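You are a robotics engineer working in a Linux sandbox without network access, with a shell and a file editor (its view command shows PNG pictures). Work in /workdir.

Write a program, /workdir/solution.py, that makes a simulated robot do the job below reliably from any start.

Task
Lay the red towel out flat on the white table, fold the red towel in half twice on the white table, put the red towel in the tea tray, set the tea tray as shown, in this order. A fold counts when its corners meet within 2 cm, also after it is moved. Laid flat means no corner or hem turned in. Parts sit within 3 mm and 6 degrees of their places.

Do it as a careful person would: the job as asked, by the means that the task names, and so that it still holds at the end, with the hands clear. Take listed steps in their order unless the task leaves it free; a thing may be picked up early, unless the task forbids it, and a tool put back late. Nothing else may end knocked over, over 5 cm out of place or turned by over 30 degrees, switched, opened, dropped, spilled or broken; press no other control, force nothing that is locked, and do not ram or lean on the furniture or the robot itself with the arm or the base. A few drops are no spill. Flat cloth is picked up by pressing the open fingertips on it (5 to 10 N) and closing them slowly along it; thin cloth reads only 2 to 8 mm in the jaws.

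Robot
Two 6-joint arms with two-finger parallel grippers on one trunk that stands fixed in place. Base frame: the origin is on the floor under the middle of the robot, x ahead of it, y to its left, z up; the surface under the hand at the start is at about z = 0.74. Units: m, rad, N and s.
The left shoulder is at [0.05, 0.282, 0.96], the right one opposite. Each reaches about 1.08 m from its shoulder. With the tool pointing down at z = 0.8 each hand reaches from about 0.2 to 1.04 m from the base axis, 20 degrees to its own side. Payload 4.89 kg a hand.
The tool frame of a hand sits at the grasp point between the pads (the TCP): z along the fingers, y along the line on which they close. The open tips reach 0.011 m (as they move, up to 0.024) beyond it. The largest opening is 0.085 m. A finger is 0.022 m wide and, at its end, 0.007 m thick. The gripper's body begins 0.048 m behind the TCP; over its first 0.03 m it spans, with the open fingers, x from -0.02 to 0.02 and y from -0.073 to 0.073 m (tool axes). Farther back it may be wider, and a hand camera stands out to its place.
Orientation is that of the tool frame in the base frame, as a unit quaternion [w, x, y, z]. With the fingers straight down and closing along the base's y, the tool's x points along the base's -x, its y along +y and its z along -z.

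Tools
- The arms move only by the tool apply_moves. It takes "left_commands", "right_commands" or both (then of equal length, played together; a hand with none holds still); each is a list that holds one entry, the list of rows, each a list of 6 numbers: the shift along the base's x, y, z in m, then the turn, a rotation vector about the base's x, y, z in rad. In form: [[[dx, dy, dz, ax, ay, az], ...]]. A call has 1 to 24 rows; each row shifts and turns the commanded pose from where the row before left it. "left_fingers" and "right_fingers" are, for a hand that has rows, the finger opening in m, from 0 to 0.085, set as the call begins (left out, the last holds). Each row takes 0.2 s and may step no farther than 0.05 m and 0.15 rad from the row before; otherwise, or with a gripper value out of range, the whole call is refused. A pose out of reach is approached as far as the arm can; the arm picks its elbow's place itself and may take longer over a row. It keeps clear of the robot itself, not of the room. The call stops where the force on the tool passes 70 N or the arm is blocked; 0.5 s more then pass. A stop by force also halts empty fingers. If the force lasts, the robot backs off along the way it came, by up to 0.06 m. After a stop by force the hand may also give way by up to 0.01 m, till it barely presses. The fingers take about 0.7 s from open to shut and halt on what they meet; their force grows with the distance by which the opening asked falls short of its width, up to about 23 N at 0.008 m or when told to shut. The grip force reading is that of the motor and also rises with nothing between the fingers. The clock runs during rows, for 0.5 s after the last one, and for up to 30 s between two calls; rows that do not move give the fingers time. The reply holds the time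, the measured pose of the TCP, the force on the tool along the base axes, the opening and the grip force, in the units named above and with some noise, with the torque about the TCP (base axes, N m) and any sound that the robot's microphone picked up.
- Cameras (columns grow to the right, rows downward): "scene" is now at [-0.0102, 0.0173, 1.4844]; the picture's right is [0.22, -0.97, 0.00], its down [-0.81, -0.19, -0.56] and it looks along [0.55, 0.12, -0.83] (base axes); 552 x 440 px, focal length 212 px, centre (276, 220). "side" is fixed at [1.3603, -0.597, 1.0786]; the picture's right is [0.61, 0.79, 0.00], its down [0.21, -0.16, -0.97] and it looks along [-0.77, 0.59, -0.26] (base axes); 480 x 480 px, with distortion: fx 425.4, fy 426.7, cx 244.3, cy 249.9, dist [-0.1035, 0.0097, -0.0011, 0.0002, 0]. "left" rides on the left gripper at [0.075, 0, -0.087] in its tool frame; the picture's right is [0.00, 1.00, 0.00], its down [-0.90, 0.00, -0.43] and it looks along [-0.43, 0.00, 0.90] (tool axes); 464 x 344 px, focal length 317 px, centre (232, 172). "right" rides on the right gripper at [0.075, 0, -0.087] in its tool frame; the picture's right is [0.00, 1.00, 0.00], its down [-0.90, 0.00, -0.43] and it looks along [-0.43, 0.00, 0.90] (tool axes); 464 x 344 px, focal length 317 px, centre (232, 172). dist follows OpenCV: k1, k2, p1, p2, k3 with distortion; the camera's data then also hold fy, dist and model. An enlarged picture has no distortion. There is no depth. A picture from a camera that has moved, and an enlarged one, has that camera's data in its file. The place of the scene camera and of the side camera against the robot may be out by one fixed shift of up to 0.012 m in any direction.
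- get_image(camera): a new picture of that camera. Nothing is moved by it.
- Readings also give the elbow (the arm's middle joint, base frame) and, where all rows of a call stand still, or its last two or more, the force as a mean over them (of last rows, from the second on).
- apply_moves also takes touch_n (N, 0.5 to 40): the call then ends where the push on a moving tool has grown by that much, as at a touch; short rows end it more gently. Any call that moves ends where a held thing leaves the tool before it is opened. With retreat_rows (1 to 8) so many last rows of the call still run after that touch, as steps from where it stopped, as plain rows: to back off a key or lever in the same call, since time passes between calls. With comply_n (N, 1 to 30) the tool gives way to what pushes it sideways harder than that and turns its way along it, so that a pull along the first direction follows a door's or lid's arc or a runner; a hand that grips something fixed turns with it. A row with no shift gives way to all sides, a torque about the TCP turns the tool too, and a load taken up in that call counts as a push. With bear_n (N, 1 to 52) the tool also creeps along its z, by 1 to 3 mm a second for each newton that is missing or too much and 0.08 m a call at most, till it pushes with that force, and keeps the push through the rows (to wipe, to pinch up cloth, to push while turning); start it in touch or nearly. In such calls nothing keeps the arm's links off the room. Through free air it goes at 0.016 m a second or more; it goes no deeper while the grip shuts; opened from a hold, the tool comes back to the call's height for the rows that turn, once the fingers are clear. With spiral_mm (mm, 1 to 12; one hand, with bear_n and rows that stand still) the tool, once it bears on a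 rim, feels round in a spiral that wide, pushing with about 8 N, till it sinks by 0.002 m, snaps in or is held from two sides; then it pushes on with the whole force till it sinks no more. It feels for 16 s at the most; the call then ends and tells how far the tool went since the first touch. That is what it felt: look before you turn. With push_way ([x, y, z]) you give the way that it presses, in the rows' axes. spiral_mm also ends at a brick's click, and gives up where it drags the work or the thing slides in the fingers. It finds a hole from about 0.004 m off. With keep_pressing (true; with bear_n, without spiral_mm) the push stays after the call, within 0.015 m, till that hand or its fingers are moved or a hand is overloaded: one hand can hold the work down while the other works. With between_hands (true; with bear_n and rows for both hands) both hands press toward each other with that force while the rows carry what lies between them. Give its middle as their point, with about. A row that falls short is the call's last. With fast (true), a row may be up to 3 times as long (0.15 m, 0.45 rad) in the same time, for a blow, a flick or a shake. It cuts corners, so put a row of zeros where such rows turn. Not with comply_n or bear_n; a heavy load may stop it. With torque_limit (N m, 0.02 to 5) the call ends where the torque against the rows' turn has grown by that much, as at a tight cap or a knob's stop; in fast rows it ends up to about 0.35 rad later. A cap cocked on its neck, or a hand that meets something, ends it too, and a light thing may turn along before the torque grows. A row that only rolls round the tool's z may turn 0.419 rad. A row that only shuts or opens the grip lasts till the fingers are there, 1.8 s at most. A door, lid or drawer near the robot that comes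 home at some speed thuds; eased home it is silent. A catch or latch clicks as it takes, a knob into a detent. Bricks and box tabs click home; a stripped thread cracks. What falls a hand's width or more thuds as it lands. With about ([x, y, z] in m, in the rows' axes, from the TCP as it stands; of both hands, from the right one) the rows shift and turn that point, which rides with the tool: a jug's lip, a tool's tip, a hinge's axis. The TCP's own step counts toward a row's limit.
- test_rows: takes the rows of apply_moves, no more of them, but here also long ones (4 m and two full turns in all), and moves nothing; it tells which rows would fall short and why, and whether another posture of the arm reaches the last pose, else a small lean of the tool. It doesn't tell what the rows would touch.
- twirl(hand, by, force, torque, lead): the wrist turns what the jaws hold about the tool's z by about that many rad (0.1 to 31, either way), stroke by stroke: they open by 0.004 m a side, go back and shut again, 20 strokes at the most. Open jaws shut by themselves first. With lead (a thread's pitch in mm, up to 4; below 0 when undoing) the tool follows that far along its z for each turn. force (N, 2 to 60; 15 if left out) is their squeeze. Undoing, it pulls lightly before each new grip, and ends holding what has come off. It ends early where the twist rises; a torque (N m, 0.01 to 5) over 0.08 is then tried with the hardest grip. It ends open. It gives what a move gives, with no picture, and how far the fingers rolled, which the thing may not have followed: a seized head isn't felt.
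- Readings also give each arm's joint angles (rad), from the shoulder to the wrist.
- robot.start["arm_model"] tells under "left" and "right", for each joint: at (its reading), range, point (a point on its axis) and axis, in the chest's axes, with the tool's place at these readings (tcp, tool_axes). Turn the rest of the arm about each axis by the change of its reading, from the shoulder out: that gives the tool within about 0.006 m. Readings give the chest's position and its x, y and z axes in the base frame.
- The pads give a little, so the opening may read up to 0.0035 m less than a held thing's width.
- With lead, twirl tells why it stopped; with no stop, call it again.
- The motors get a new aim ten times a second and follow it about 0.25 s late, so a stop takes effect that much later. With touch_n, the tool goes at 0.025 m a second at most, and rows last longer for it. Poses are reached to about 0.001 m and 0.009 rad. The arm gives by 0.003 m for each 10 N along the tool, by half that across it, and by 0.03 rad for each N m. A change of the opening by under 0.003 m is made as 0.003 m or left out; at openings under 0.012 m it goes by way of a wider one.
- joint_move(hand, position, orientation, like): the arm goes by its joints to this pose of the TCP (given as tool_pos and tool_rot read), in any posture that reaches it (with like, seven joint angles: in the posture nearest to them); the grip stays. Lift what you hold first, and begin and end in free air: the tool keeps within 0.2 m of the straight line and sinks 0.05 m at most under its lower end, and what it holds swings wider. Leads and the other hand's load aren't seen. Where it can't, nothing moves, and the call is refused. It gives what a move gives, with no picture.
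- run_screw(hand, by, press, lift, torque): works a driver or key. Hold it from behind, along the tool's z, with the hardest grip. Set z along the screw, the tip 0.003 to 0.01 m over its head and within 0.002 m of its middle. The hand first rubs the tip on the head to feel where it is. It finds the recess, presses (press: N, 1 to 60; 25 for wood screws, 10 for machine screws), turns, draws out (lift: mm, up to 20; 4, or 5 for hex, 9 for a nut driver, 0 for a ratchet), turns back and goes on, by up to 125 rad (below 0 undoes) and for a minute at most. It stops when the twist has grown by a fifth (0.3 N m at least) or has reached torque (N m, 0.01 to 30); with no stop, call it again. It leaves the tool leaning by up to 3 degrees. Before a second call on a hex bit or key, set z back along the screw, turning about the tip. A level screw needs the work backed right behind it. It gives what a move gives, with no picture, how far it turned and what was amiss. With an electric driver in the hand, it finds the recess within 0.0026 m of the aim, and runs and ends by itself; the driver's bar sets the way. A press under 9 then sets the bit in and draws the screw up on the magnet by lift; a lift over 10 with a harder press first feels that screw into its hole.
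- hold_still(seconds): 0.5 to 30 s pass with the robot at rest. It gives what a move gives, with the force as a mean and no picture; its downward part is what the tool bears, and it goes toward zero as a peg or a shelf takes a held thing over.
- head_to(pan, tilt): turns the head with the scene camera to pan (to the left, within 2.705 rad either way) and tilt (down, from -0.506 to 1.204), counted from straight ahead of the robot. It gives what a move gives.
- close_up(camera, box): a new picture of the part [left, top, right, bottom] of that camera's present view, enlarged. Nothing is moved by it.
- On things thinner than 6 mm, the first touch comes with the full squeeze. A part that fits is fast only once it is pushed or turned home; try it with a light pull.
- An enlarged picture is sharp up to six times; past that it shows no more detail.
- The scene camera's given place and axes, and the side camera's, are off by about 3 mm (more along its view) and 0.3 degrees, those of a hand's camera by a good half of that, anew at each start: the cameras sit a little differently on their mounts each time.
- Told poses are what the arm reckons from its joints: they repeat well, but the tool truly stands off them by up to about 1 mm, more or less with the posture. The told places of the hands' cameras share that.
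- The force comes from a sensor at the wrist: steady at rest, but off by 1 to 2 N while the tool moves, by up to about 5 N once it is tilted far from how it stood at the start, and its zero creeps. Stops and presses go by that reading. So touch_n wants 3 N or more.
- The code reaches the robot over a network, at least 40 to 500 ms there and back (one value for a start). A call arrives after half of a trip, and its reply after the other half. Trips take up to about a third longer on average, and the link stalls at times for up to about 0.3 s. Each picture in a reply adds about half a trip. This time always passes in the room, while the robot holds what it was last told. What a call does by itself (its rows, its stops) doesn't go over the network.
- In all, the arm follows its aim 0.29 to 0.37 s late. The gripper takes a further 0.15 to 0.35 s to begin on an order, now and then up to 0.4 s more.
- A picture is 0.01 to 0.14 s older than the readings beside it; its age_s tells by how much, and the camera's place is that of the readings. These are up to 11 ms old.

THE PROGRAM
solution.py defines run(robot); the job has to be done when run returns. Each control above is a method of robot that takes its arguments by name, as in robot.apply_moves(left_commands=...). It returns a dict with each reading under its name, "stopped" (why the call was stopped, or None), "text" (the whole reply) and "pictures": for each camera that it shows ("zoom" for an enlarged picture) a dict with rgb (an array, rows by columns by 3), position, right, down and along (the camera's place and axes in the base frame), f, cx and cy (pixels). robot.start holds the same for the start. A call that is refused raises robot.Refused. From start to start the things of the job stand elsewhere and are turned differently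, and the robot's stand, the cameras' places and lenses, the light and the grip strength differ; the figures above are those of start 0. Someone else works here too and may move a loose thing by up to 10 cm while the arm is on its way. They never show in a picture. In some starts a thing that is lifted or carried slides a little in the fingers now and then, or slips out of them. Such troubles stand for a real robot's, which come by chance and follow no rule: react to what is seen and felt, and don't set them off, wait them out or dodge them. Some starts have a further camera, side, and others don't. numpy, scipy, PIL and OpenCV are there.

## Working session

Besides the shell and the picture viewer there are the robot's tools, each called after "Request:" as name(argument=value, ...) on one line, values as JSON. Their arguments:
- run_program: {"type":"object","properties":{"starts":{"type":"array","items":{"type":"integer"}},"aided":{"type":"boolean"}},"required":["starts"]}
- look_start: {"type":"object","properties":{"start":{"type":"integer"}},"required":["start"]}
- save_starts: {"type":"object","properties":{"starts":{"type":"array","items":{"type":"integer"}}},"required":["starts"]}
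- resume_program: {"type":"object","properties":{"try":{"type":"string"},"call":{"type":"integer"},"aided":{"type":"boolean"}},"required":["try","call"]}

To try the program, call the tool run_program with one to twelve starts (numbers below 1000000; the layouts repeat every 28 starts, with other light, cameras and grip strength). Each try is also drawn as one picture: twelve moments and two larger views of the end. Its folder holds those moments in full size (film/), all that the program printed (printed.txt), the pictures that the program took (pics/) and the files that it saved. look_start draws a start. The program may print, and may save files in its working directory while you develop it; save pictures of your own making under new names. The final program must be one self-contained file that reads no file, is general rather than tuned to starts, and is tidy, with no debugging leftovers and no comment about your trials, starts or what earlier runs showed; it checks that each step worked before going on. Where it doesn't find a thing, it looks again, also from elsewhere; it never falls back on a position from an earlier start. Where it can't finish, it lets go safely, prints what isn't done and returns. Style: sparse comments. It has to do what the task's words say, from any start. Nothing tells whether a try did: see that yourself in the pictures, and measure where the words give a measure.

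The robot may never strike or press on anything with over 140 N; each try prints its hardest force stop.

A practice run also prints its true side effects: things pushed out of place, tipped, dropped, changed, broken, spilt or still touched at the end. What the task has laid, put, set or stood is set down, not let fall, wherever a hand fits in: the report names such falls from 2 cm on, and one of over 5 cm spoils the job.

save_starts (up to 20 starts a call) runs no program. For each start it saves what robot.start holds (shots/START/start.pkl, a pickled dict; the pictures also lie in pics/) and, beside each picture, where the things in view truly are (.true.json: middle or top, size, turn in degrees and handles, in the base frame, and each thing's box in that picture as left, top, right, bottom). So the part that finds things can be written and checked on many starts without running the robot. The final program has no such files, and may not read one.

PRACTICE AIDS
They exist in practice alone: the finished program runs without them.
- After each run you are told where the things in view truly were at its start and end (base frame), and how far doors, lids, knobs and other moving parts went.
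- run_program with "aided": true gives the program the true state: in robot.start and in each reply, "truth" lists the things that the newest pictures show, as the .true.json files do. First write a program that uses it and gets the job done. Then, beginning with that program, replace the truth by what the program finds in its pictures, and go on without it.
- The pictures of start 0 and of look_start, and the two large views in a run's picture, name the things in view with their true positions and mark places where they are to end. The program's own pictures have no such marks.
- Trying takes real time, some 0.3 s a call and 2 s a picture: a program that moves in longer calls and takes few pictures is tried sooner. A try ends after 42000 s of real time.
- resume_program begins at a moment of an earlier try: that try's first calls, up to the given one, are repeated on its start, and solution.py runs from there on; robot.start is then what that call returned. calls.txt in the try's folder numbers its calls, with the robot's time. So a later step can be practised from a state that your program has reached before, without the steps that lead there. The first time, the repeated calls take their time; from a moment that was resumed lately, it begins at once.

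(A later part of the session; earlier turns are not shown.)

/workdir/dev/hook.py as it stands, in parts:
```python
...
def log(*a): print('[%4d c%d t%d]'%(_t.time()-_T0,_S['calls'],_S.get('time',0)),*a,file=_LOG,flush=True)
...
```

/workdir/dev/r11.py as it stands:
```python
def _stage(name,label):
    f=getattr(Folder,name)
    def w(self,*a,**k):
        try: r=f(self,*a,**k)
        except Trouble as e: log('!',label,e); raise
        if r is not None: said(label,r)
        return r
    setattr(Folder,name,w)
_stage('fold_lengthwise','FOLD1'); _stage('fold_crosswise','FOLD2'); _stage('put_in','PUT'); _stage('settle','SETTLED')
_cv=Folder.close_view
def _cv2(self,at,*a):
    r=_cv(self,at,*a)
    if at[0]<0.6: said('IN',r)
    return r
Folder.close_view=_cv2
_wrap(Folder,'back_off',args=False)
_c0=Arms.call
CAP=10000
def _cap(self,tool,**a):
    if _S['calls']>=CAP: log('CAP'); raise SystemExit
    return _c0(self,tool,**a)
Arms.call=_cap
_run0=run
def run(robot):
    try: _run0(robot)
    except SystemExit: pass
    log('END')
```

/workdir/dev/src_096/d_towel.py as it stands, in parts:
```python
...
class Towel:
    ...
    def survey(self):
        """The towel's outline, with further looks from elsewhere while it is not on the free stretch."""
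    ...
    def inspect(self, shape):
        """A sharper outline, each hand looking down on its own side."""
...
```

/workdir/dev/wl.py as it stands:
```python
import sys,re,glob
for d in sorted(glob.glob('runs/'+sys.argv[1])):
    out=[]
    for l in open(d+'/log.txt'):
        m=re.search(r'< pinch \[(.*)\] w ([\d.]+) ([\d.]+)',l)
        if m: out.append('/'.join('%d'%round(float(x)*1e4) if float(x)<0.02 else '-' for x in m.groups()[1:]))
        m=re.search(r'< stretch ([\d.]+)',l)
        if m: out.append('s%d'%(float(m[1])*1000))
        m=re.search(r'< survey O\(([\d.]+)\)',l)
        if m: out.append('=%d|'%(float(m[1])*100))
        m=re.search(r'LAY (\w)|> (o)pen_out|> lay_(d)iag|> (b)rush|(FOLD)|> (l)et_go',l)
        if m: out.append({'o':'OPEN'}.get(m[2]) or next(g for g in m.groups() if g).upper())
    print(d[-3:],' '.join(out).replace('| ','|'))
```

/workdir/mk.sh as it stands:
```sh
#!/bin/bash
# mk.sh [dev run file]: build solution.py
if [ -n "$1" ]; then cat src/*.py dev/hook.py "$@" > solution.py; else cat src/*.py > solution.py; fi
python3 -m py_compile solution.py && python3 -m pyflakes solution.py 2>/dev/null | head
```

Request:
run_program(starts=[198,199,200,201,202,203,204,206,207,208,209,210], aided=true)

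```text
start 198: the program ran to its end; ended at 104 s after 45 calls; force stops 0; side effects: none; picture: runs/097_start198/film.png
truly, at the start (base frame, m): red towel middle [0.93, -0.099, 0.768], its own corners [[0.955, -0.094, 0.741], [1.036, -0.099, 0.741], [0.87, -0.072, 0.755], [0.772, -0.155, 0.743]], 17% lying open; white table top [0.87, 0.035, 0.74], turned 0.0 degrees; tea tray top [0.395, -0.188, 0.744], turned 0.0 degrees; glass holder middle [0.251, 0.057, 0.755], turned -169.0 degrees; gold-rimmed tea glass middle [0.256, 0.137, 0.78], turned 135.0 degrees; glass holder middle [0.344, 0.059, 0.755], turned -13.0 degrees; gold-rimmed tea glass middle [0.34, 0.137, 0.78], turned -141.0 degrees; glass holder middle [0.415, 0.14, 0.755], turned -179.0 degrees; gold-rimmed tea glass middle [0.523, 0.148, 0.78], turned -92.0 degrees; sugar shaker middle [0.516, 0.071, 0.772], turned 171.0 degrees; hex nut middle [0.686, 0.458, 0.809], turned 93.0 degrees; hex nut middle [0.642, 0.46, 0.809], turned 89.0 degrees; hex nut middle [0.686, 0.495, 0.809], turned 92.0 degrees; hex nut middle [0.64, 0.493, 0.809], turned 90.0 degrees; fixings tray middle [0.66, 0.52, 0.82], turned 90.0 degrees; upholstery button middle [0.52, 0.45, 0.806], turned 90.0 degrees
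truly, at the end (base frame, m): red towel middle [0.972, -0.06, 0.745], its own corners [[0.877, 0.12, 0.744], [0.904, 0.182, 0.742], [0.862, -0.269, 0.741], [1.013, -0.293, 0.741]], 52% lying open; white table top [0.87, 0.035, 0.74], turned 0.0 degrees; tea tray top [0.395, -0.188, 0.744], turned 0.0 degrees; glass holder middle [0.251, 0.057, 0.755], turned -169.0 degrees; gold-rimmed tea glass middle [0.256, 0.137, 0.78], turned 135.0 degrees; glass holder middle [0.344, 0.059, 0.755], turned -13.0 degrees; gold-rimmed tea glass middle [0.34, 0.137, 0.78], turned -141.0 degrees; glass holder middle [0.415, 0.14, 0.755], turned -179.0 degrees; gold-rimmed tea glass middle [0.523, 0.148, 0.78], turned -92.0 degrees; sugar shaker middle [0.516, 0.071, 0.772], turned 171.0 degrees
truly, parts that move: button press lever turns from 0 (shut) to 80 (open) degrees: -0 at the start, -0 to -0 on the way, -0 at the end

start 199: the program ran to its end; ended at 157 s after 69 calls; force stops 0; side effects: none; picture: runs/097_start199/film.png
truly, at the start (base frame, m): red towel middle [0.93, -0.049, 0.768], its own corners [[0.955, -0.044, 0.741], [1.036, -0.049, 0.741], [0.87, -0.022, 0.755], [0.772, -0.105, 0.743]], 17% lying open; white table top [0.87, 0.085, 0.74], turned 0.0 degrees; tea tray top [0.395, -0.138, 0.744], turned 0.0 degrees; glass holder middle [0.258, 0.108, 0.755], turned 6.0 degrees; gold-rimmed tea glass middle [0.267, 0.186, 0.78], turned 19.0 degrees; glass holder middle [0.345, 0.126, 0.755], turned -89.0 degrees; gold-rimmed tea glass middle [0.366, 0.192, 0.78], turned 1.0 degrees; glass holder middle [0.462, 0.113, 0.755], turned -5.0 degrees; gold-rimmed tea glass middle [0.496, 0.181, 0.78], turned -5.0 degrees;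 sugar shaker middle [0.633, 0.188, 0.772], turned 1.0 degrees; tea tray leaflet middle [0.435, 0.338, 0.873], turned -1.0 degrees; upholstery button middle [0.52, 0.5, 0.806], turned 90.0 degrees; tea tray middle [0.395, -0.095, 0.752], turned 0.0 degrees; upholstery button middle [0.52, 0.545, 0.806], turned 90.0 degrees; fixings tray middle [0.66, 0.57, 0.82], turned 90.0 degrees; hex nut middle [0.641, 0.582, 0.809], turned 91.0 degrees
truly, at the end (base frame, m): red towel middle [0.957, -0.044, 0.748], its own corners [[0.98, 0.224, 0.741], [0.876, 0.058, 0.745], [0.992, -0.269, 0.741], [0.834, -0.18, 0.745]], 43% lying open; white table top [0.87, 0.085, 0.74], turned 0.0 degrees; tea tray top [0.395, -0.138, 0.744], turned 0.0 degrees; glass holder middle [0.258, 0.108, 0.755], turned 6.0 degrees; gold-rimmed tea glass middle [0.267, 0.186, 0.78], turned 19.0 degrees; glass holder middle [0.345, 0.126, 0.755], turned -89.0 degrees; gold-rimmed tea glass middle [0.366, 0.192, 0.78], turned 1.0 degrees; glass holder middle [0.462, 0.113, 0.755], turned -5.0 degrees; gold-rimmed tea glass middle [0.496, 0.181, 0.78], turned -5.0 degrees; sugar shaker middle [0.633, 0.188, 0.772], turned 1.0 degrees
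truly, parts that move: button press lever turns from 0 (shut) to 80 (open) degrees: -0 at the start, -0 to -0 on the way, -0 at the end; button press ram slides from 0 (shut) to 42 (open) mm: 0 at the start, 0 to 0 on the way, 0 at the end
Trying again: the right hand fell short
Trying again: the right hand fell short

start 200: the program ran to its end; ended at 136 s after 55 calls; force stops 0; side effects: none; picture: runs/097_start200/film.png
truly, at the start (base frame, m): red towel middle [0.93, -0.049, 0.768], its own corners [[0.955, -0.044, 0.741], [1.036, -0.049, 0.741], [0.87, -0.022, 0.755], [0.772, -0.105, 0.743]], 17% lying open; white table top [0.87, 0.085, 0.74], turned 0.0 degrees; tea tray top [0.395, -0.138, 0.744], turned 0.0 degrees; glass holder middle [0.259, 0.127, 0.755], turned 7.0 degrees; gold-rimmed tea glass middle [0.287, 0.202, 0.78], turned -10.0 degrees; glass holder middle [0.34, 0.102, 0.755], turned -13.0 degrees; gold-rimmed tea glass middle [0.358, 0.189, 0.78], turned 3.0 degrees; glass holder middle [0.424, 0.106, 0.755], turned -176.0 degrees; gold-rimmed tea glass middle [0.435, 0.178, 0.78], turned -6.0 degrees; sugar shaker middle [0.518, 0.16, 0.772], turned -59.0 degrees; tea tray leaflet middle [0.44, 0.344, 0.873], turned 0.0 degrees; upholstery button middle [0.52, 0.5, 0.806], turned 90.0 degrees; fixings tray middle [0.66, 0.57, 0.82], turned 90.0 degrees; button press lever middle [0.375, 0.582, 1.125], turned to -0.0 degrees (shut 0.0, open 80.0); upholstery button middle [0.52, 0.59, 0.806], turned 90.0 degrees; button press ram middle [0.36, 0.55, 0.896], slid to 0.0 (shut 0.0, open 0.042)
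truly, at the end (base frame, m): red towel middle [0.876, 0.016, 0.743], its own corners [[0.725, 0.238, 0.742], [0.991, 0.187, 0.744], [1.028, -0.202, 0.741], [0.722, -0.209, 0.741]], 89% lying open; white table top [0.87, 0.085, 0.74], turned 0.0 degrees; tea tray top [0.395, -0.138, 0.744], turned 0.0 degrees; glass holder middle [0.259, 0.127, 0.755], turned 7.0 degrees; gold-rimmed tea glass middle [0.287, 0.202, 0.78], turned -10.0 degrees; glass holder middle [0.34, 0.102, 0.755], turned -13.0 degrees; gold-rimmed tea glass middle [0.358, 0.189, 0.78], turned 3.0 degrees; glass holder middle [0.424, 0.106, 0.755], turned -176.0 degrees; gold-rimmed tea glass middle [0.435, 0.178, 0.78], turned -6.0 degrees; sugar shaker middle [0.518, 0.16, 0.772], turned -59.0 degrees
truly, parts that move: button press lever turns from 0 (shut) to 80 (open) degrees: -0 at the start, -0 to -0 on the way, -0 at the end; button press ram slides from 0 (shut) to 42 (open) mm: 0 at the start, 0 to 0 on the way, 0 at the end

start 201: the program ran to its end; ended at 127 s after 52 calls; force stops 0; side effects: none; picture: runs/097_start201/film.png
truly, at the start (base frame, m): red towel middle [0.93, -0.049, 0.768], its own corners [[0.955, -0.044, 0.741], [1.036, -0.049, 0.741], [0.87, -0.022, 0.755], [0.772, -0.105, 0.743]], 17% lying open; white table top [0.87, 0.085, 0.74], turned 0.0 degrees; tea tray top [0.395, -0.138, 0.744], turned 0.0 degrees; glass holder middle [0.269, 0.093, 0.755], turned 5.0 degrees; gold-rimmed tea glass middle [0.27, 0.175, 0.78], turned 3.0 degrees; glass holder middle [0.34, 0.094, 0.755], turned -6.0 degrees; gold-rimmed tea glass middle [0.337, 0.177, 0.78], turned 0.0 degrees; glass holder middle [0.439, 0.102, 0.755],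 turned 10.0 degrees; gold-rimmed tea glass middle [0.432, 0.18, 0.78], turned -2.0 degrees; sugar shaker middle [0.519, 0.156, 0.772], turned -8.0 degrees; tea tray leaflet middle [0.432, 0.341, 0.873], turned -1.0 degrees; upholstery button middle [0.52, 0.5, 0.806], turned 90.0 degrees; tea tray middle [0.395, -0.095, 0.752], turned 0.0 degrees; upholstery button middle [0.52, 0.545, 0.806], turned 90.0 degrees; button press ram middle [0.36, 0.55, 0.896], slid to 0.0 (shut 0.0, open 0.042); hex nut middle [0.64, 0.544, 0.809], turned 90.0 degrees
truly, at the end (base frame, m): red towel middle [0.961, 0.015, 0.751], its own corners [[0.775, 0.134, 0.741], [1.04, 0.196, 0.743], [0.959, -0.007, 0.758], [1.022, -0.216, 0.742]], 48% lying open; white table top [0.87, 0.085, 0.74], turned 0.0 degrees; tea tray top [0.395, -0.138, 0.744], turned 0.0 degrees; glass holder middle [0.269, 0.093, 0.755], turned 5.0 degrees; gold-rimmed tea glass middle [0.27, 0.175, 0.78], turned 3.0 degrees; glass holder middle [0.34, 0.094, 0.755], turned -6.0 degrees; gold-rimmed tea glass middle [0.337, 0.177, 0.78], turned 0.0 degrees; glass holder middle [0.439, 0.102, 0.755], turned 10.0 degrees; gold-rimmed tea glass middle [0.432, 0.18, 0.78], turned -2.0 degrees; sugar shaker middle [0.519, 0.156, 0.772], turned -8.0 degrees
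truly, parts that move: button press ram slides from 0 (shut) to 42 (open) mm: 0 at the start, 0 to 0 on the way, 0 at the end; button press lever turns from 0 (shut) to 80 (open) degrees: -0 at the start, -0 to -0 on the way, -0 at the end

start 202: the program ran to its end; ended at 193 s after 74 calls; force stops 0; side effects: tt towel is still touched; picture: runs/097_start202/film.png
truly, at the start (base frame, m): red towel middle [0.93, -0.099, 0.768], its own corners [[0.955, -0.094, 0.741], [1.036, -0.099, 0.741], [0.87, -0.072, 0.755], [0.772, -0.155, 0.743]], 17% lying open; white table top [0.87, 0.035, 0.74], turned 0.0 degrees; tea tray top [0.395, -0.188, 0.744], turned 0.0 degrees; glass holder middle [0.245, 0.059, 0.755], turned -5.0 degrees; gold-rimmed tea glass middle [0.253, 0.128, 0.78], turned -179.0 degrees; glass holder middle [0.334, 0.047, 0.755], turned -3.0 degrees; gold-rimmed tea glass middle [0.345, 0.126, 0.78], turned 7.0 degrees; glass holder middle [0.539, 0.046, 0.755], turned 118.0 degrees; gold-rimmed tea glass middle [0.43, 0.078, 0.78], turned 7.0 degrees; sugar shaker middle [0.542, 0.131, 0.772], turned 49.0 degrees; hex nut middle [0.686, 0.458, 0.809], turned 93.0 degrees; hex nut middle [0.686, 0.495, 0.809], turned 92.0 degrees; hex nut middle [0.64, 0.493, 0.809], turned 90.0 degrees; fixings tray middle [0.66, 0.52, 0.82], turned 90.0 degrees; hex nut middle [0.641, 0.532, 0.809], turned 91.0 degrees; upholstery button middle [0.52, 0.45, 0.806], turned 90.0 degrees
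truly, at the end (base frame, m): red towel middle [0.845, -0.082, 0.759], its own corners [[0.737, -0.087, 0.807], [0.95, -0.149, 0.753], [0.836, -0.007, 0.741], [0.863, -0.046, 0.747]], 22% lying open; white table top [0.87, 0.035, 0.74], turned 0.0 degrees; tea tray top [0.395, -0.188, 0.744], turned 0.0 degrees; glass holder middle [0.245, 0.059, 0.755], turned -5.0 degrees; gold-rimmed tea glass middle [0.253, 0.128, 0.78], turned -179.0 degrees; glass holder middle [0.334, 0.047, 0.755], turned -3.0 degrees; gold-rimmed tea glass middle [0.345, 0.126, 0.78], turned 7.0 degrees; glass holder middle [0.539, 0.046, 0.755], turned 118.0 degrees; gold-rimmed tea glass middle [0.43, 0.078, 0.78], turned 7.0 degrees; sugar shaker middle [0.542, 0.131, 0.772], turned 49.0 degrees; tea tray middle [0.395, -0.145, 0.752], turned 0.0 degrees; tea tray leaflet middle [0.44, 0.298, 0.873], turned -1.0 degrees; button press lever middle [0.375, 0.532, 1.125], turned to -0.0 degrees (shut 0.0, open 80.0); hex nut middle [0.686, 0.458, 0.809], turned 93.0 degrees; hex nut middle [0.64, 0.493, 0.809], turned 90.0 degrees; hex nut middle [0.686, 0.495, 0.809], turned 92.0 degrees
truly, parts that move: button press lever turns from 0 (shut) to 80 (open) degrees: -0 at the start, -0 to -0 on the way, -0 at the end
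Trying again: the right hand fell short
Trying again: the right hand fell short
Trying again: the right hand fell short

start 203: the program ran to its end; ended at 134 s after 55 calls; force stops 0; side effects: none; picture: runs/097_start203/film.png
truly, at the start (base frame, m): red towel middle [0.93, -0.049, 0.768], its own corners [[0.955, -0.044, 0.741], [1.036, -0.049, 0.741], [0.87, -0.022, 0.755], [0.772, -0.105, 0.743]], 17% lying open; white table top [0.87, 0.085, 0.74], turned 0.0 degrees; tea tray top [0.395, -0.138, 0.744], turned 0.0 degrees; glass holder middle [0.27, 0.108, 0.755], turned -5.0 degrees; gold-rimmed tea glass middle [0.291, 0.201, 0.78], turned 174.0 degrees; glass holder middle [0.357, 0.097, 0.755], turned -4.0 degrees; gold-rimmed tea glass middle [0.365, 0.189, 0.78], turned -7.0 degrees; glass holder middle [0.575, 0.187, 0.755], turned -59.0 degrees; gold-rimmed tea glass middle [0.446, 0.154, 0.78], turned 138.0 degrees; sugar shaker middle [0.541, 0.106, 0.772], turned 3.0 degrees; tea tray leaflet middle [0.44, 0.344, 0.873], turned 0.0 degrees; upholstery button middle [0.52, 0.5, 0.806], turned 90.0 degrees; upholstery button middle [0.52, 0.545, 0.806], turned 90.0 degrees; button press ram middle [0.36, 0.55, 0.896], slid to 0.0 (shut 0.0, open 0.042); fixings tray middle [0.66, 0.57, 0.82], turned 90.0 degrees; hex nut middle [0.641, 0.582, 0.809], turned 91.0 degrees
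truly, at the end (base frame, m): red towel middle [0.888, -0.028, 0.746], its own corners [[0.954, 0.226, 0.752], [0.744, 0.09, 0.741], [1.02, -0.254, 0.741], [0.735, -0.16, 0.741]], 54% lying open; white table top [0.87, 0.085, 0.74], turned 0.0 degrees; tea tray top [0.395, -0.138, 0.744], turned 0.0 degrees; glass holder middle [0.27, 0.108, 0.755], turned -5.0 degrees; gold-rimmed tea glass middle [0.291, 0.201, 0.78], turned 174.0 degrees; glass holder middle [0.357, 0.097, 0.755], turned -4.0 degrees; gold-rimmed tea glass middle [0.365, 0.189, 0.78], turned -7.0 degrees; glass holder middle [0.575, 0.187, 0.755], turned -59.0 degrees; gold-rimmed tea glass middle [0.446, 0.154, 0.78], turned 138.0 degrees; sugar shaker middle [0.541, 0.106, 0.772], turned 3.0 degrees
truly, parts that move: button press ram slides from 0 (shut) to 42 (open) mm: 0 at the start, 0 to 0 on the way, 0 at the end; button press lever turns from 0 (shut) to 80 (open) degrees: -0 at the start, -0 to -0 on the way, -0 at the end

start 204: the program ran to its end; ended at 110 s after 45 calls; force stops 0; side effects: none; picture: runs/097_start204/film.png
truly, at the start (base frame, m): red towel middle [0.93, -0.049, 0.768], its own corners [[0.955, -0.044, 0.741], [1.036, -0.049, 0.741], [0.87, -0.022, 0.755], [0.772, -0.105, 0.743]], 17% lying open; white table top [0.87, 0.085, 0.74], turned 0.0 degrees; tea tray top [0.395, -0.138, 0.744], turned 0.0 degrees; glass holder middle [0.256, 0.097, 0.755], turned 16.0 degrees; gold-rimmed tea glass middle [0.291, 0.177, 0.78], turned 1.0 degrees; glass holder middle [0.357, 0.107, 0.755], turned -4.0 degrees; gold-rimmed tea glass middle [0.367, 0.192, 0.78], turned -4.0 degrees; glass holder middle [0.442, 0.113, 0.755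], turned 164.0 degrees; gold-rimmed tea glass middle [0.507, 0.193, 0.78], turned 142.0 degrees; sugar shaker middle [0.605, 0.191, 0.772], turned 1.0 degrees; tea tray leaflet middle [0.44, 0.344, 0.873], turned 0.0 degrees; upholstery button middle [0.52, 0.5, 0.806], turned 90.0 degrees; hex nut middle [0.64, 0.543, 0.809], turned 90.0 degrees; upholstery button middle [0.52, 0.545, 0.806], turned 90.0 degrees; tea tray middle [0.395, -0.095, 0.752], turned 0.0 degrees; fixings tray middle [0.66, 0.57, 0.82], turned 90.0 degrees
truly, at the end (base frame, m): red towel middle [0.884, -0.024, 0.742], its own corners [[1.031, 0.197, 0.741], [0.725, 0.203, 0.741], [0.739, -0.252, 0.741], [1.029, -0.234, 0.741]], 91% lying open; white table top [0.87, 0.085, 0.74], turned 0.0 degrees; tea tray top [0.395, -0.138, 0.744], turned 0.0 degrees; glass holder middle [0.256, 0.097, 0.755], turned 16.0 degrees; gold-rimmed tea glass middle [0.291, 0.177, 0.78], turned 1.0 degrees; glass holder middle [0.357, 0.107, 0.755], turned -4.0 degrees; gold-rimmed tea glass middle [0.367, 0.192, 0.78], turned -4.0 degrees; glass holder middle [0.442, 0.113, 0.755], turned 164.0 degrees; gold-rimmed tea glass middle [0.507, 0.193, 0.78], turned 142.0 degrees; sugar shaker middle [0.605, 0.191, 0.772], turned 1.0 degrees
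truly, parts that move: button press lever turns from 0 (shut) to 80 (open) degrees: -0 at the start, -0 to -0 on the way, -0 at the end; button press ram slides from 0 (shut) to 42 (open) mm: 0 at the start, 0 to 0 on the way, 0 at the end

start 206: the program ran to its end; ended at 117 s after 48 calls; force stops 0; side effects: none; picture: runs/097_start206/film.png
truly, at the start (base frame, m): red towel middle [0.93, -0.049, 0.768], its own corners [[0.955, -0.044, 0.741], [1.036, -0.049, 0.741], [0.87, -0.022, 0.755], [0.772, -0.105, 0.743]], 17% lying open; white table top [0.87, 0.085, 0.74], turned 0.0 degrees; tea tray top [0.395, -0.138, 0.744], turned 0.0 degrees; glass holder middle [0.25, 0.093, 0.755], turned -97.0 degrees; gold-rimmed tea glass middle [0.286, 0.192, 0.78], turned 6.0 degrees; glass holder middle [0.572, 0.199, 0.755], turned 175.0 degrees; gold-rimmed tea glass middle [0.368, 0.174, 0.78], turned -4.0 degrees; glass holder middle [0.414, 0.103, 0.755], turned 84.0 degrees; gold-rimmed tea glass middle [0.449, 0.189, 0.78], turned -167.0 degrees; sugar shaker middle [0.511, 0.105, 0.772], turned 17.0 degrees; tea tray leaflet middle [0.44, 0.344, 0.873], turned 0.0 degrees; tea tray middle [0.395, -0.095, 0.752], turned 0.0 degrees; upholstery button middle [0.52, 0.5, 0.806], turned 90.0 degrees; upholstery button middle [0.52, 0.545, 0.806], turned 90.0 degrees; fixings tray middle [0.66, 0.57, 0.82], turned 90.0 degrees; button press lever middle [0.375, 0.582, 1.125], turned to -0.0 degrees (shut 0.0, open 80.0)
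truly, at the end (base frame, m): red towel middle [0.909, -0.013, 0.746], its own corners [[1.008, 0.235, 0.741], [0.74, 0.086, 0.741], [1.012, -0.256, 0.741], [0.754, -0.114, 0.741]], 59% lying open; white table top [0.87, 0.085, 0.74], turned 0.0 degrees; tea tray top [0.395, -0.138, 0.744], turned 0.0 degrees; glass holder middle [0.25, 0.093, 0.755], turned -97.0 degrees; gold-rimmed tea glass middle [0.286, 0.192, 0.78], turned 6.0 degrees; glass holder middle [0.572, 0.199, 0.755], turned 175.0 degrees; gold-rimmed tea glass middle [0.368, 0.174, 0.78], turned -4.0 degrees; glass holder middle [0.414, 0.103, 0.755], turned 84.0 degrees; gold-rimmed tea glass middle [0.449, 0.189, 0.78], turned -167.0 degrees; sugar shaker middle [0.511, 0.105, 0.772], turned 17.0 degrees
truly, parts that move: button press lever turns from 0 (shut) to 80 (open) degrees: -0 at the start, -0 to -0 on the way, -0 at the end; button press ram slides from 0 (shut) to 42 (open) mm: 0 at the start, 0 to 0 on the way, 0 at the end

start 207: the program ran to its end; ended at 98 s after 45 calls; force stops 0; side effects: none; picture: runs/097_start207/film.png
truly, at the start (base frame, m): red towel middle [0.93, -0.049, 0.768], its own corners [[0.955, -0.044, 0.741], [1.036, -0.049, 0.741], [0.87, -0.022, 0.755], [0.772, -0.105, 0.743]], 17% lying open; white table top [0.87, 0.085, 0.74], turned 0.0 degrees; tea tray top [0.395, -0.138, 0.744], turned 0.0 degrees; glass holder middle [0.287, 0.117, 0.755], turned 0.0 degrees; gold-rimmed tea glass middle [0.27, 0.189, 0.78], turned -77.0 degrees; glass holder middle [0.364, 0.109, 0.755], turned 3.0 degrees; gold-rimmed tea glass middle [0.353, 0.197, 0.78], turned -13.0 degrees; glass holder middle [0.5, 0.114, 0.755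], turned 93.0 degrees; gold-rimmed tea glass middle [0.553, 0.189, 0.78], turned 125.0 degrees; sugar shaker middle [0.461, 0.191, 0.772], turned -102.0 degrees; tea tray leaflet middle [0.44, 0.344, 0.873], turned 0.0 degrees; tea tray middle [0.395, -0.095, 0.752], turned 0.0 degrees; upholstery button middle [0.52, 0.5, 0.806], turned 90.0 degrees; upholstery button middle [0.52, 0.545, 0.806], turned 90.0 degrees; button press lever middle [0.375, 0.582, 1.125], turned to -0.0 degrees (shut 0.0, open 80.0); fixings tray middle [0.66, 0.57, 0.82], turned 90.0 degrees
truly, at the end (base frame, m): red towel middle [0.902, -0.041, 0.747], its own corners [[1.032, 0.164, 0.741], [0.724, 0.156, 0.741], [0.869, -0.27, 0.741], [0.947, -0.2, 0.766]], 72% lying open; white table top [0.87, 0.085, 0.74], turned 0.0 degrees; tea tray top [0.395, -0.138, 0.744], turned 0.0 degrees; glass holder middle [0.287, 0.117, 0.755], turned 0.0 degrees; gold-rimmed tea glass middle [0.27, 0.189, 0.78], turned -77.0 degrees; glass holder middle [0.364, 0.109, 0.755], turned 3.0 degrees; gold-rimmed tea glass middle [0.353, 0.197, 0.78], turned -13.0 degrees; glass holder middle [0.5, 0.114, 0.755], turned 93.0 degrees; gold-rimmed tea glass middle [0.553, 0.189, 0.78], turned 125.0 degrees; sugar shaker middle [0.461, 0.191, 0.772], turned -102.0 degrees
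truly, parts that move: button press lever turns from 0 (shut) to 80 (open) degrees: -0 at the start, -0 to -0 on the way, -0 at the end; button press ram slides from 0 (shut) to 42 (open) mm: 0 at the start, 0 to 0 on the way, 0 at the end

start 208: the program ran to its end; ended at 99 s after 45 calls; force stops 0; side effects: none; picture: runs/097_start208/film.png
truly, at the start (base frame, m): red towel middle [0.93, -0.099, 0.768], its own corners [[0.955, -0.094, 0.741], [1.036, -0.099, 0.741], [0.87, -0.072, 0.755], [0.772, -0.155, 0.743]], 17% lying open; white table top [0.87, 0.035, 0.74], turned 0.0 degrees; tea tray top [0.395, -0.188, 0.744], turned 0.0 degrees; glass holder middle [0.242, 0.051, 0.755], turned 78.0 degrees; gold-rimmed tea glass middle [0.261, 0.148, 0.78], turned -17.0 degrees; glass holder middle [0.343, 0.086, 0.755], turned -70.0 degrees; gold-rimmed tea glass middle [0.367, 0.158, 0.78], turned -1.0 degrees; glass holder middle [0.442, 0.068, 0.755], turned 8.0 degrees; gold-rimmed tea glass middle [0.454, 0.14, 0.78], turned 0.0 degrees; sugar shaker middle [0.544, 0.121, 0.772], turned 66.0 degrees; fixings tray middle [0.66, 0.52, 0.82], turned 90.0 degrees; upholstery button middle [0.52, 0.45, 0.806], turned 90.0 degrees; tea tray leaflet middle [0.439, 0.3, 0.873], turned -1.0 degrees; tea tray middle [0.395, -0.145, 0.752], turned 0.0 degrees; upholstery button middle [0.52, 0.54, 0.806], turned 90.0 degrees; new stud end middle [0.62, 0.68, 0.819], turned -180.0 degrees
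truly, at the end (base frame, m): red towel middle [0.882, -0.074, 0.742], its own corners [[1.029, 0.155, 0.741], [0.721, 0.152, 0.741], [0.738, -0.304, 0.741], [1.027, -0.28, 0.741]], 94% lying open; white table top [0.87, 0.035, 0.74], turned 0.0 degrees; tea tray top [0.395, -0.188, 0.744], turned 0.0 degrees; glass holder middle [0.242, 0.051, 0.755], turned 78.0 degrees; gold-rimmed tea glass middle [0.261, 0.148, 0.78], turned -17.0 degrees; glass holder middle [0.343, 0.086, 0.755], turned -70.0 degrees; gold-rimmed tea glass middle [0.367, 0.158, 0.78], turned -1.0 degrees; glass holder middle [0.442, 0.068, 0.755], turned 8.0 degrees; gold-rimmed tea glass middle [0.454, 0.14, 0.78], turned 0.0 degrees; sugar shaker middle [0.544, 0.121, 0.772], turned 66.0 degrees
truly, parts that move: button press lever turns from 0 (shut) to 80 (open) degrees: -0 at the start, -0 to -0 on the way, -0 at the end

start 209: the program ran to its end; ended at 115 s after 48 calls; force stops 0; side effects: none; picture: runs/097_start209/film.png
truly, at the start (base frame, m): red towel middle [0.93, -0.049, 0.768], its own corners [[0.955, -0.044, 0.741], [1.036, -0.049, 0.741], [0.87, -0.022, 0.755], [0.772, -0.105, 0.743]], 17% lying open; white table top [0.87, 0.085, 0.74], turned 0.0 degrees; tea tray top [0.395, -0.138, 0.744], turned 0.0 degrees; glass holder middle [0.251, 0.107, 0.755], turned -54.0 degrees; gold-rimmed tea glass middle [0.283, 0.194, 0.78], turned -10.0 degrees; glass holder middle [0.359, 0.112, 0.755], turned -24.0 degrees; gold-rimmed tea glass middle [0.401, 0.202, 0.78], turned -12.0 degrees; glass holder middle [0.448, 0.113, 0.755], turned -8.0 degrees; gold-rimmed tea glass middle [0.5, 0.198, 0.78], turned -124.0 degrees; sugar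 shaker middle [0.534, 0.112, 0.772], turned -7.0 degrees; tea tray leaflet middle [0.44, 0.344, 0.873], turned 0.0 degrees; tea tray middle [0.395, -0.095, 0.752], turned 0.0 degrees; upholstery button middle [0.52, 0.5, 0.806], turned 90.0 degrees; hex nut middle [0.64, 0.543, 0.809], turned 90.0 degrees; fixings tray middle [0.66, 0.57, 0.82], turned 90.0 degrees; upholstery button middle [0.52, 0.545, 0.806], turned 90.0 degrees
truly, at the end (base frame, m): red towel middle [0.889, -0.011, 0.742], its own corners [[0.762, 0.225, 0.742], [1.028, 0.204, 0.755], [1.033, -0.242, 0.741], [0.72, -0.227, 0.741]], 95% lying open; white table top [0.87, 0.085, 0.74], turned 0.0 degrees; tea tray top [0.395, -0.138, 0.744], turned 0.0 degrees; glass holder middle [0.251, 0.107, 0.755], turned -54.0 degrees; gold-rimmed tea glass middle [0.283, 0.194, 0.78], turned -10.0 degrees; glass holder middle [0.359, 0.112, 0.755], turned -24.0 degrees; gold-rimmed tea glass middle [0.401, 0.202, 0.78], turned -12.0 degrees; glass holder middle [0.448, 0.113, 0.755], turned -8.0 degrees; gold-rimmed tea glass middle [0.5, 0.198, 0.78], turned -124.0 degrees; sugar shaker middle [0.534, 0.112, 0.772], turned -7.0 degrees
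truly, parts that move: button press lever turns from 0 (shut) to 80 (open) degrees: -0 at the start, -0 to -0 on the way, -0 at the end; button press ram slides from 0 (shut) to 42 (open) mm: 0 at the start, 0 to 0 on the way, 0 at the end

start 210: the program ran to its end; ended at 163 s after 63 calls; force stops 0; side effects: none; picture: runs/097_start210/film.png
truly, at the start (base frame, m): red towel middle [0.93, -0.049, 0.768], its own corners [[0.955, -0.044, 0.741], [1.036, -0.049, 0.741], [0.87, -0.022, 0.755], [0.772, -0.105, 0.743]], 17% lying open; white table top [0.87, 0.085, 0.74], turned 0.0 degrees; tea tray top [0.395, -0.138, 0.744], turned 0.0 degrees; glass holder middle [0.264, 0.096, 0.755], turned 17.0 degrees; gold-rimmed tea glass middle [0.468, 0.099, 0.78], turned 77.0 degrees; glass holder middle [0.34, 0.101, 0.755], turned -13.0 degrees; gold-rimmed tea glass middle [0.351, 0.189, 0.78], turned 18.0 degrees; glass holder middle [0.538, 0.182, 0.755], turned -140.0 degrees; gold-rimmed tea glass middle [0.44, 0.192, 0.78], turned 0.0 degrees; sugar shaker middle [0.272, 0.189, 0.772], turned 78.0 degrees; tea tray leaflet middle [0.44, 0.344, 0.873], turned 0.0 degrees; upholstery button middle [0.52, 0.5, 0.806], turned 90.0 degrees; hex nut middle [0.64, 0.543, 0.809], turned 90.0 degrees; upholstery button middle [0.52, 0.545, 0.806], turned 90.0 degrees; hex nut middle [0.686, 0.545, 0.809], turned 92.0 degrees; fixings tray middle [0.66, 0.57, 0.82], turned 90.0 degrees
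truly, at the end (base frame, m): red towel middle [0.957, 0.041, 0.743], its own corners [[0.873, 0.299, 0.741], [1.135, 0.208, 0.758], [1.004, -0.201, 0.746], [0.792, -0.126, 0.741]], 85% lying open; white table top [0.87, 0.085, 0.74], turned 0.0 degrees; tea tray top [0.395, -0.138, 0.744], turned 0.0 degrees; glass holder middle [0.264, 0.096, 0.755], turned 17.0 degrees; gold-rimmed tea glass middle [0.468, 0.099, 0.78], turned 77.0 degrees; glass holder middle [0.34, 0.101, 0.755], turned -13.0 degrees; gold-rimmed tea glass middle [0.351, 0.189, 0.78], turned 18.0 degrees; glass holder middle [0.538, 0.182, 0.755], turned -140.0 degrees; gold-rimmed tea glass middle [0.44, 0.192, 0.78], turned 0.0 degrees; sugar shaker middle [0.272, 0.189, 0.772], turned 78.0 degrees
truly, parts that move: button press lever turns from 0 (shut) to 80 (open) degrees: -0 at the start, -0 to -0 on the way, -0 at the end; button press ram slides from 0 (shut) to 42 (open) mm: 0 at the start, 0 to 0 on the way, 0 at the end
Trying again: the right hand fell short
```

```bash
cd /workdir && for d in runs/097_start*; do echo -n "${d##*start} "; grep -h "VAR\|CWD" $d/log.txt | sed 's/.*\] //' | tr '\n' ' '; echo; done; python3 dev/wl.py '097*'; cat > dev/op.py <<'E'
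import sys,glob,cv2,numpy as np,re
cols=[]
for d in sorted(glob.glob('runs/%s_start*'%sys.argv[1]),key=lambda d:(re.findall(r'VAR (.*)',open(d+'/log.txt').read()) or [''])[0]):
    v=(re.findall(r'VAR (.*)',open(d+'/log.txt').read()) or [''])[0]
    z=sorted(glob.glob(d+'/z_*'))[:1]; L=sorted(glob.glob(d+'/pics/*_left.png'))[1:]
    ims=[cv2.resize(cv2.imread(z[0]),(260,260))[:,65:195] if z else np.zeros((260,130,3),np.uint8)]
    ims.append(cv2.resize(cv2.imread(L[0])[110:344,150:330],(130,169),interpolation=cv2.INTER_AREA) if L else np.zeros((169,130,3),np.uint8))
    ims.append(cv2.resize(cv2.imread(L[2])[0:344,110:410],(130,149),interpolation=cv2.INTER_AREA) if len(L)>2 else np.zeros((149,130,3),np.uint8))
    ims.append(cv2.resize(cv2.imread(sorted(glob.glob(d+'/o_*'))[-1]),(130,100),interpolation=cv2.INTER_AREA))
    c=np.vstack(ims); cv2.putText(c,d[-3:]+' '+v,(2,14),0,0.45,(0,255,255),1); cols.append(c)
cv2.imwrite('v/m1.png',np.hstack(cols))
E
python3 dev/op.py 097
```

```text
198 CWD /workdir/runs/097_start198 VAR -1.5 
199 CWD /workdir/runs/097_start199 VAR -2.7 
200 CWD /workdir/runs/097_start200 VAR 2.7 
201 CWD /workdir/runs/097_start201 VAR -1.5 
202 CWD /workdir/runs/097_start202 VAR -2.7 
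203 CWD /workdir/runs/097_start203 VAR 2.7 
204 CWD /workdir/runs/097_start204 VAR 1.5 
206 CWD /workdir/runs/097_start206 VAR 2.7 
207 CWD /workdir/runs/097_start207 VAR -1.5 
208 CWD /workdir/runs/097_start208 VAR 1.5 
209 CWD /workdir/runs/097_start209 VAR 2.7 
210 CWD /workdir/runs/097_start210 VAR -2.7 
198 =19|=19|OPEN -/26 19/26 D s326 O 19/26 s425 =55|
199 =19|=19|OPEN -/24 L =21|OPEN -/24 L =25|OPEN -/52 =37|O 24/41 s425 =46|
200 =19|=19|OPEN -/25 14/25 36/25 D s368 F 29/25 s338 =94|
201 =19|=19|OPEN -/22 15/22 33/22 D s378 F 22/22 s424 =53|
202 =20|=19|OPEN -/27 L =21|OPEN -/39 =39|OPEN -/23 L =23|OPEN -/31 L =23|OPEN -/27
203 =19|=19|OPEN -/27 68/27 D s364 F 17/24 71/24 s425 =56|
204 =19|=20|OPEN -/24 29/24 D s451 F 24/24 s414 =96|
206 =20|=20|OPEN -/27 24/27 D s372 F 81/24 s426 =63|
207 =20|=20|OPEN -/25 65/25 D s333 F 19/25 s371 =78|
208 =20|=20|OPEN -/22 19/22 D s453 F 22/22 s412 =100|
209 =19|=19|OPEN -/23 33/23 D s371 F 20/26 s405 =95|
210 =20|=20|OPEN -/23 L =25|OPEN -/23 20/23 D s450 F 20/23 s399 =86|
```

View /workdir/v/m1.png

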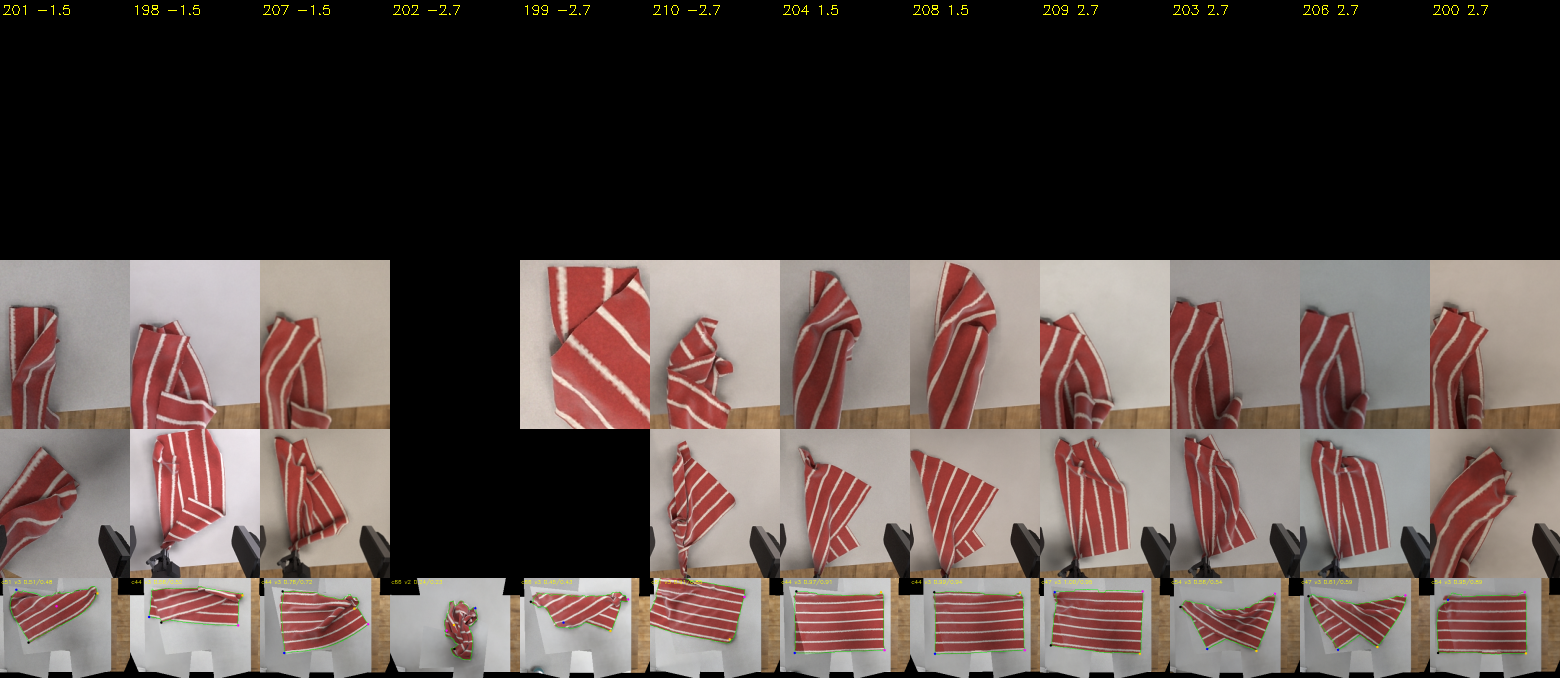

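```bash
cd /workdir && cat > dev/x.py <<'E'
import os
N=int(os.getcwd().split('start')[-1])
VAR=[0.7,1.1,1.5][N%3]
log('VAR',VAR)
_do=Towel.draw_out
def _do2(self,yaw): return _do(self,yaw+VAR)
Towel.draw_out=_do2
_la9=Towel.lay_away
def _la8(self,c,s):
    _la9(self,c,s); sh=self.survey(); self.inspect(sh); raise SystemExit
Towel.lay_away=_la8
CAP=60
E
./mk.sh dev/r11.py dev/x.py; sed -i 's/    ims=\[cv2.resize(cv2.imread(z\[0\]).*/    ims=[]/' dev/op.py
```

```text
(no output)
```

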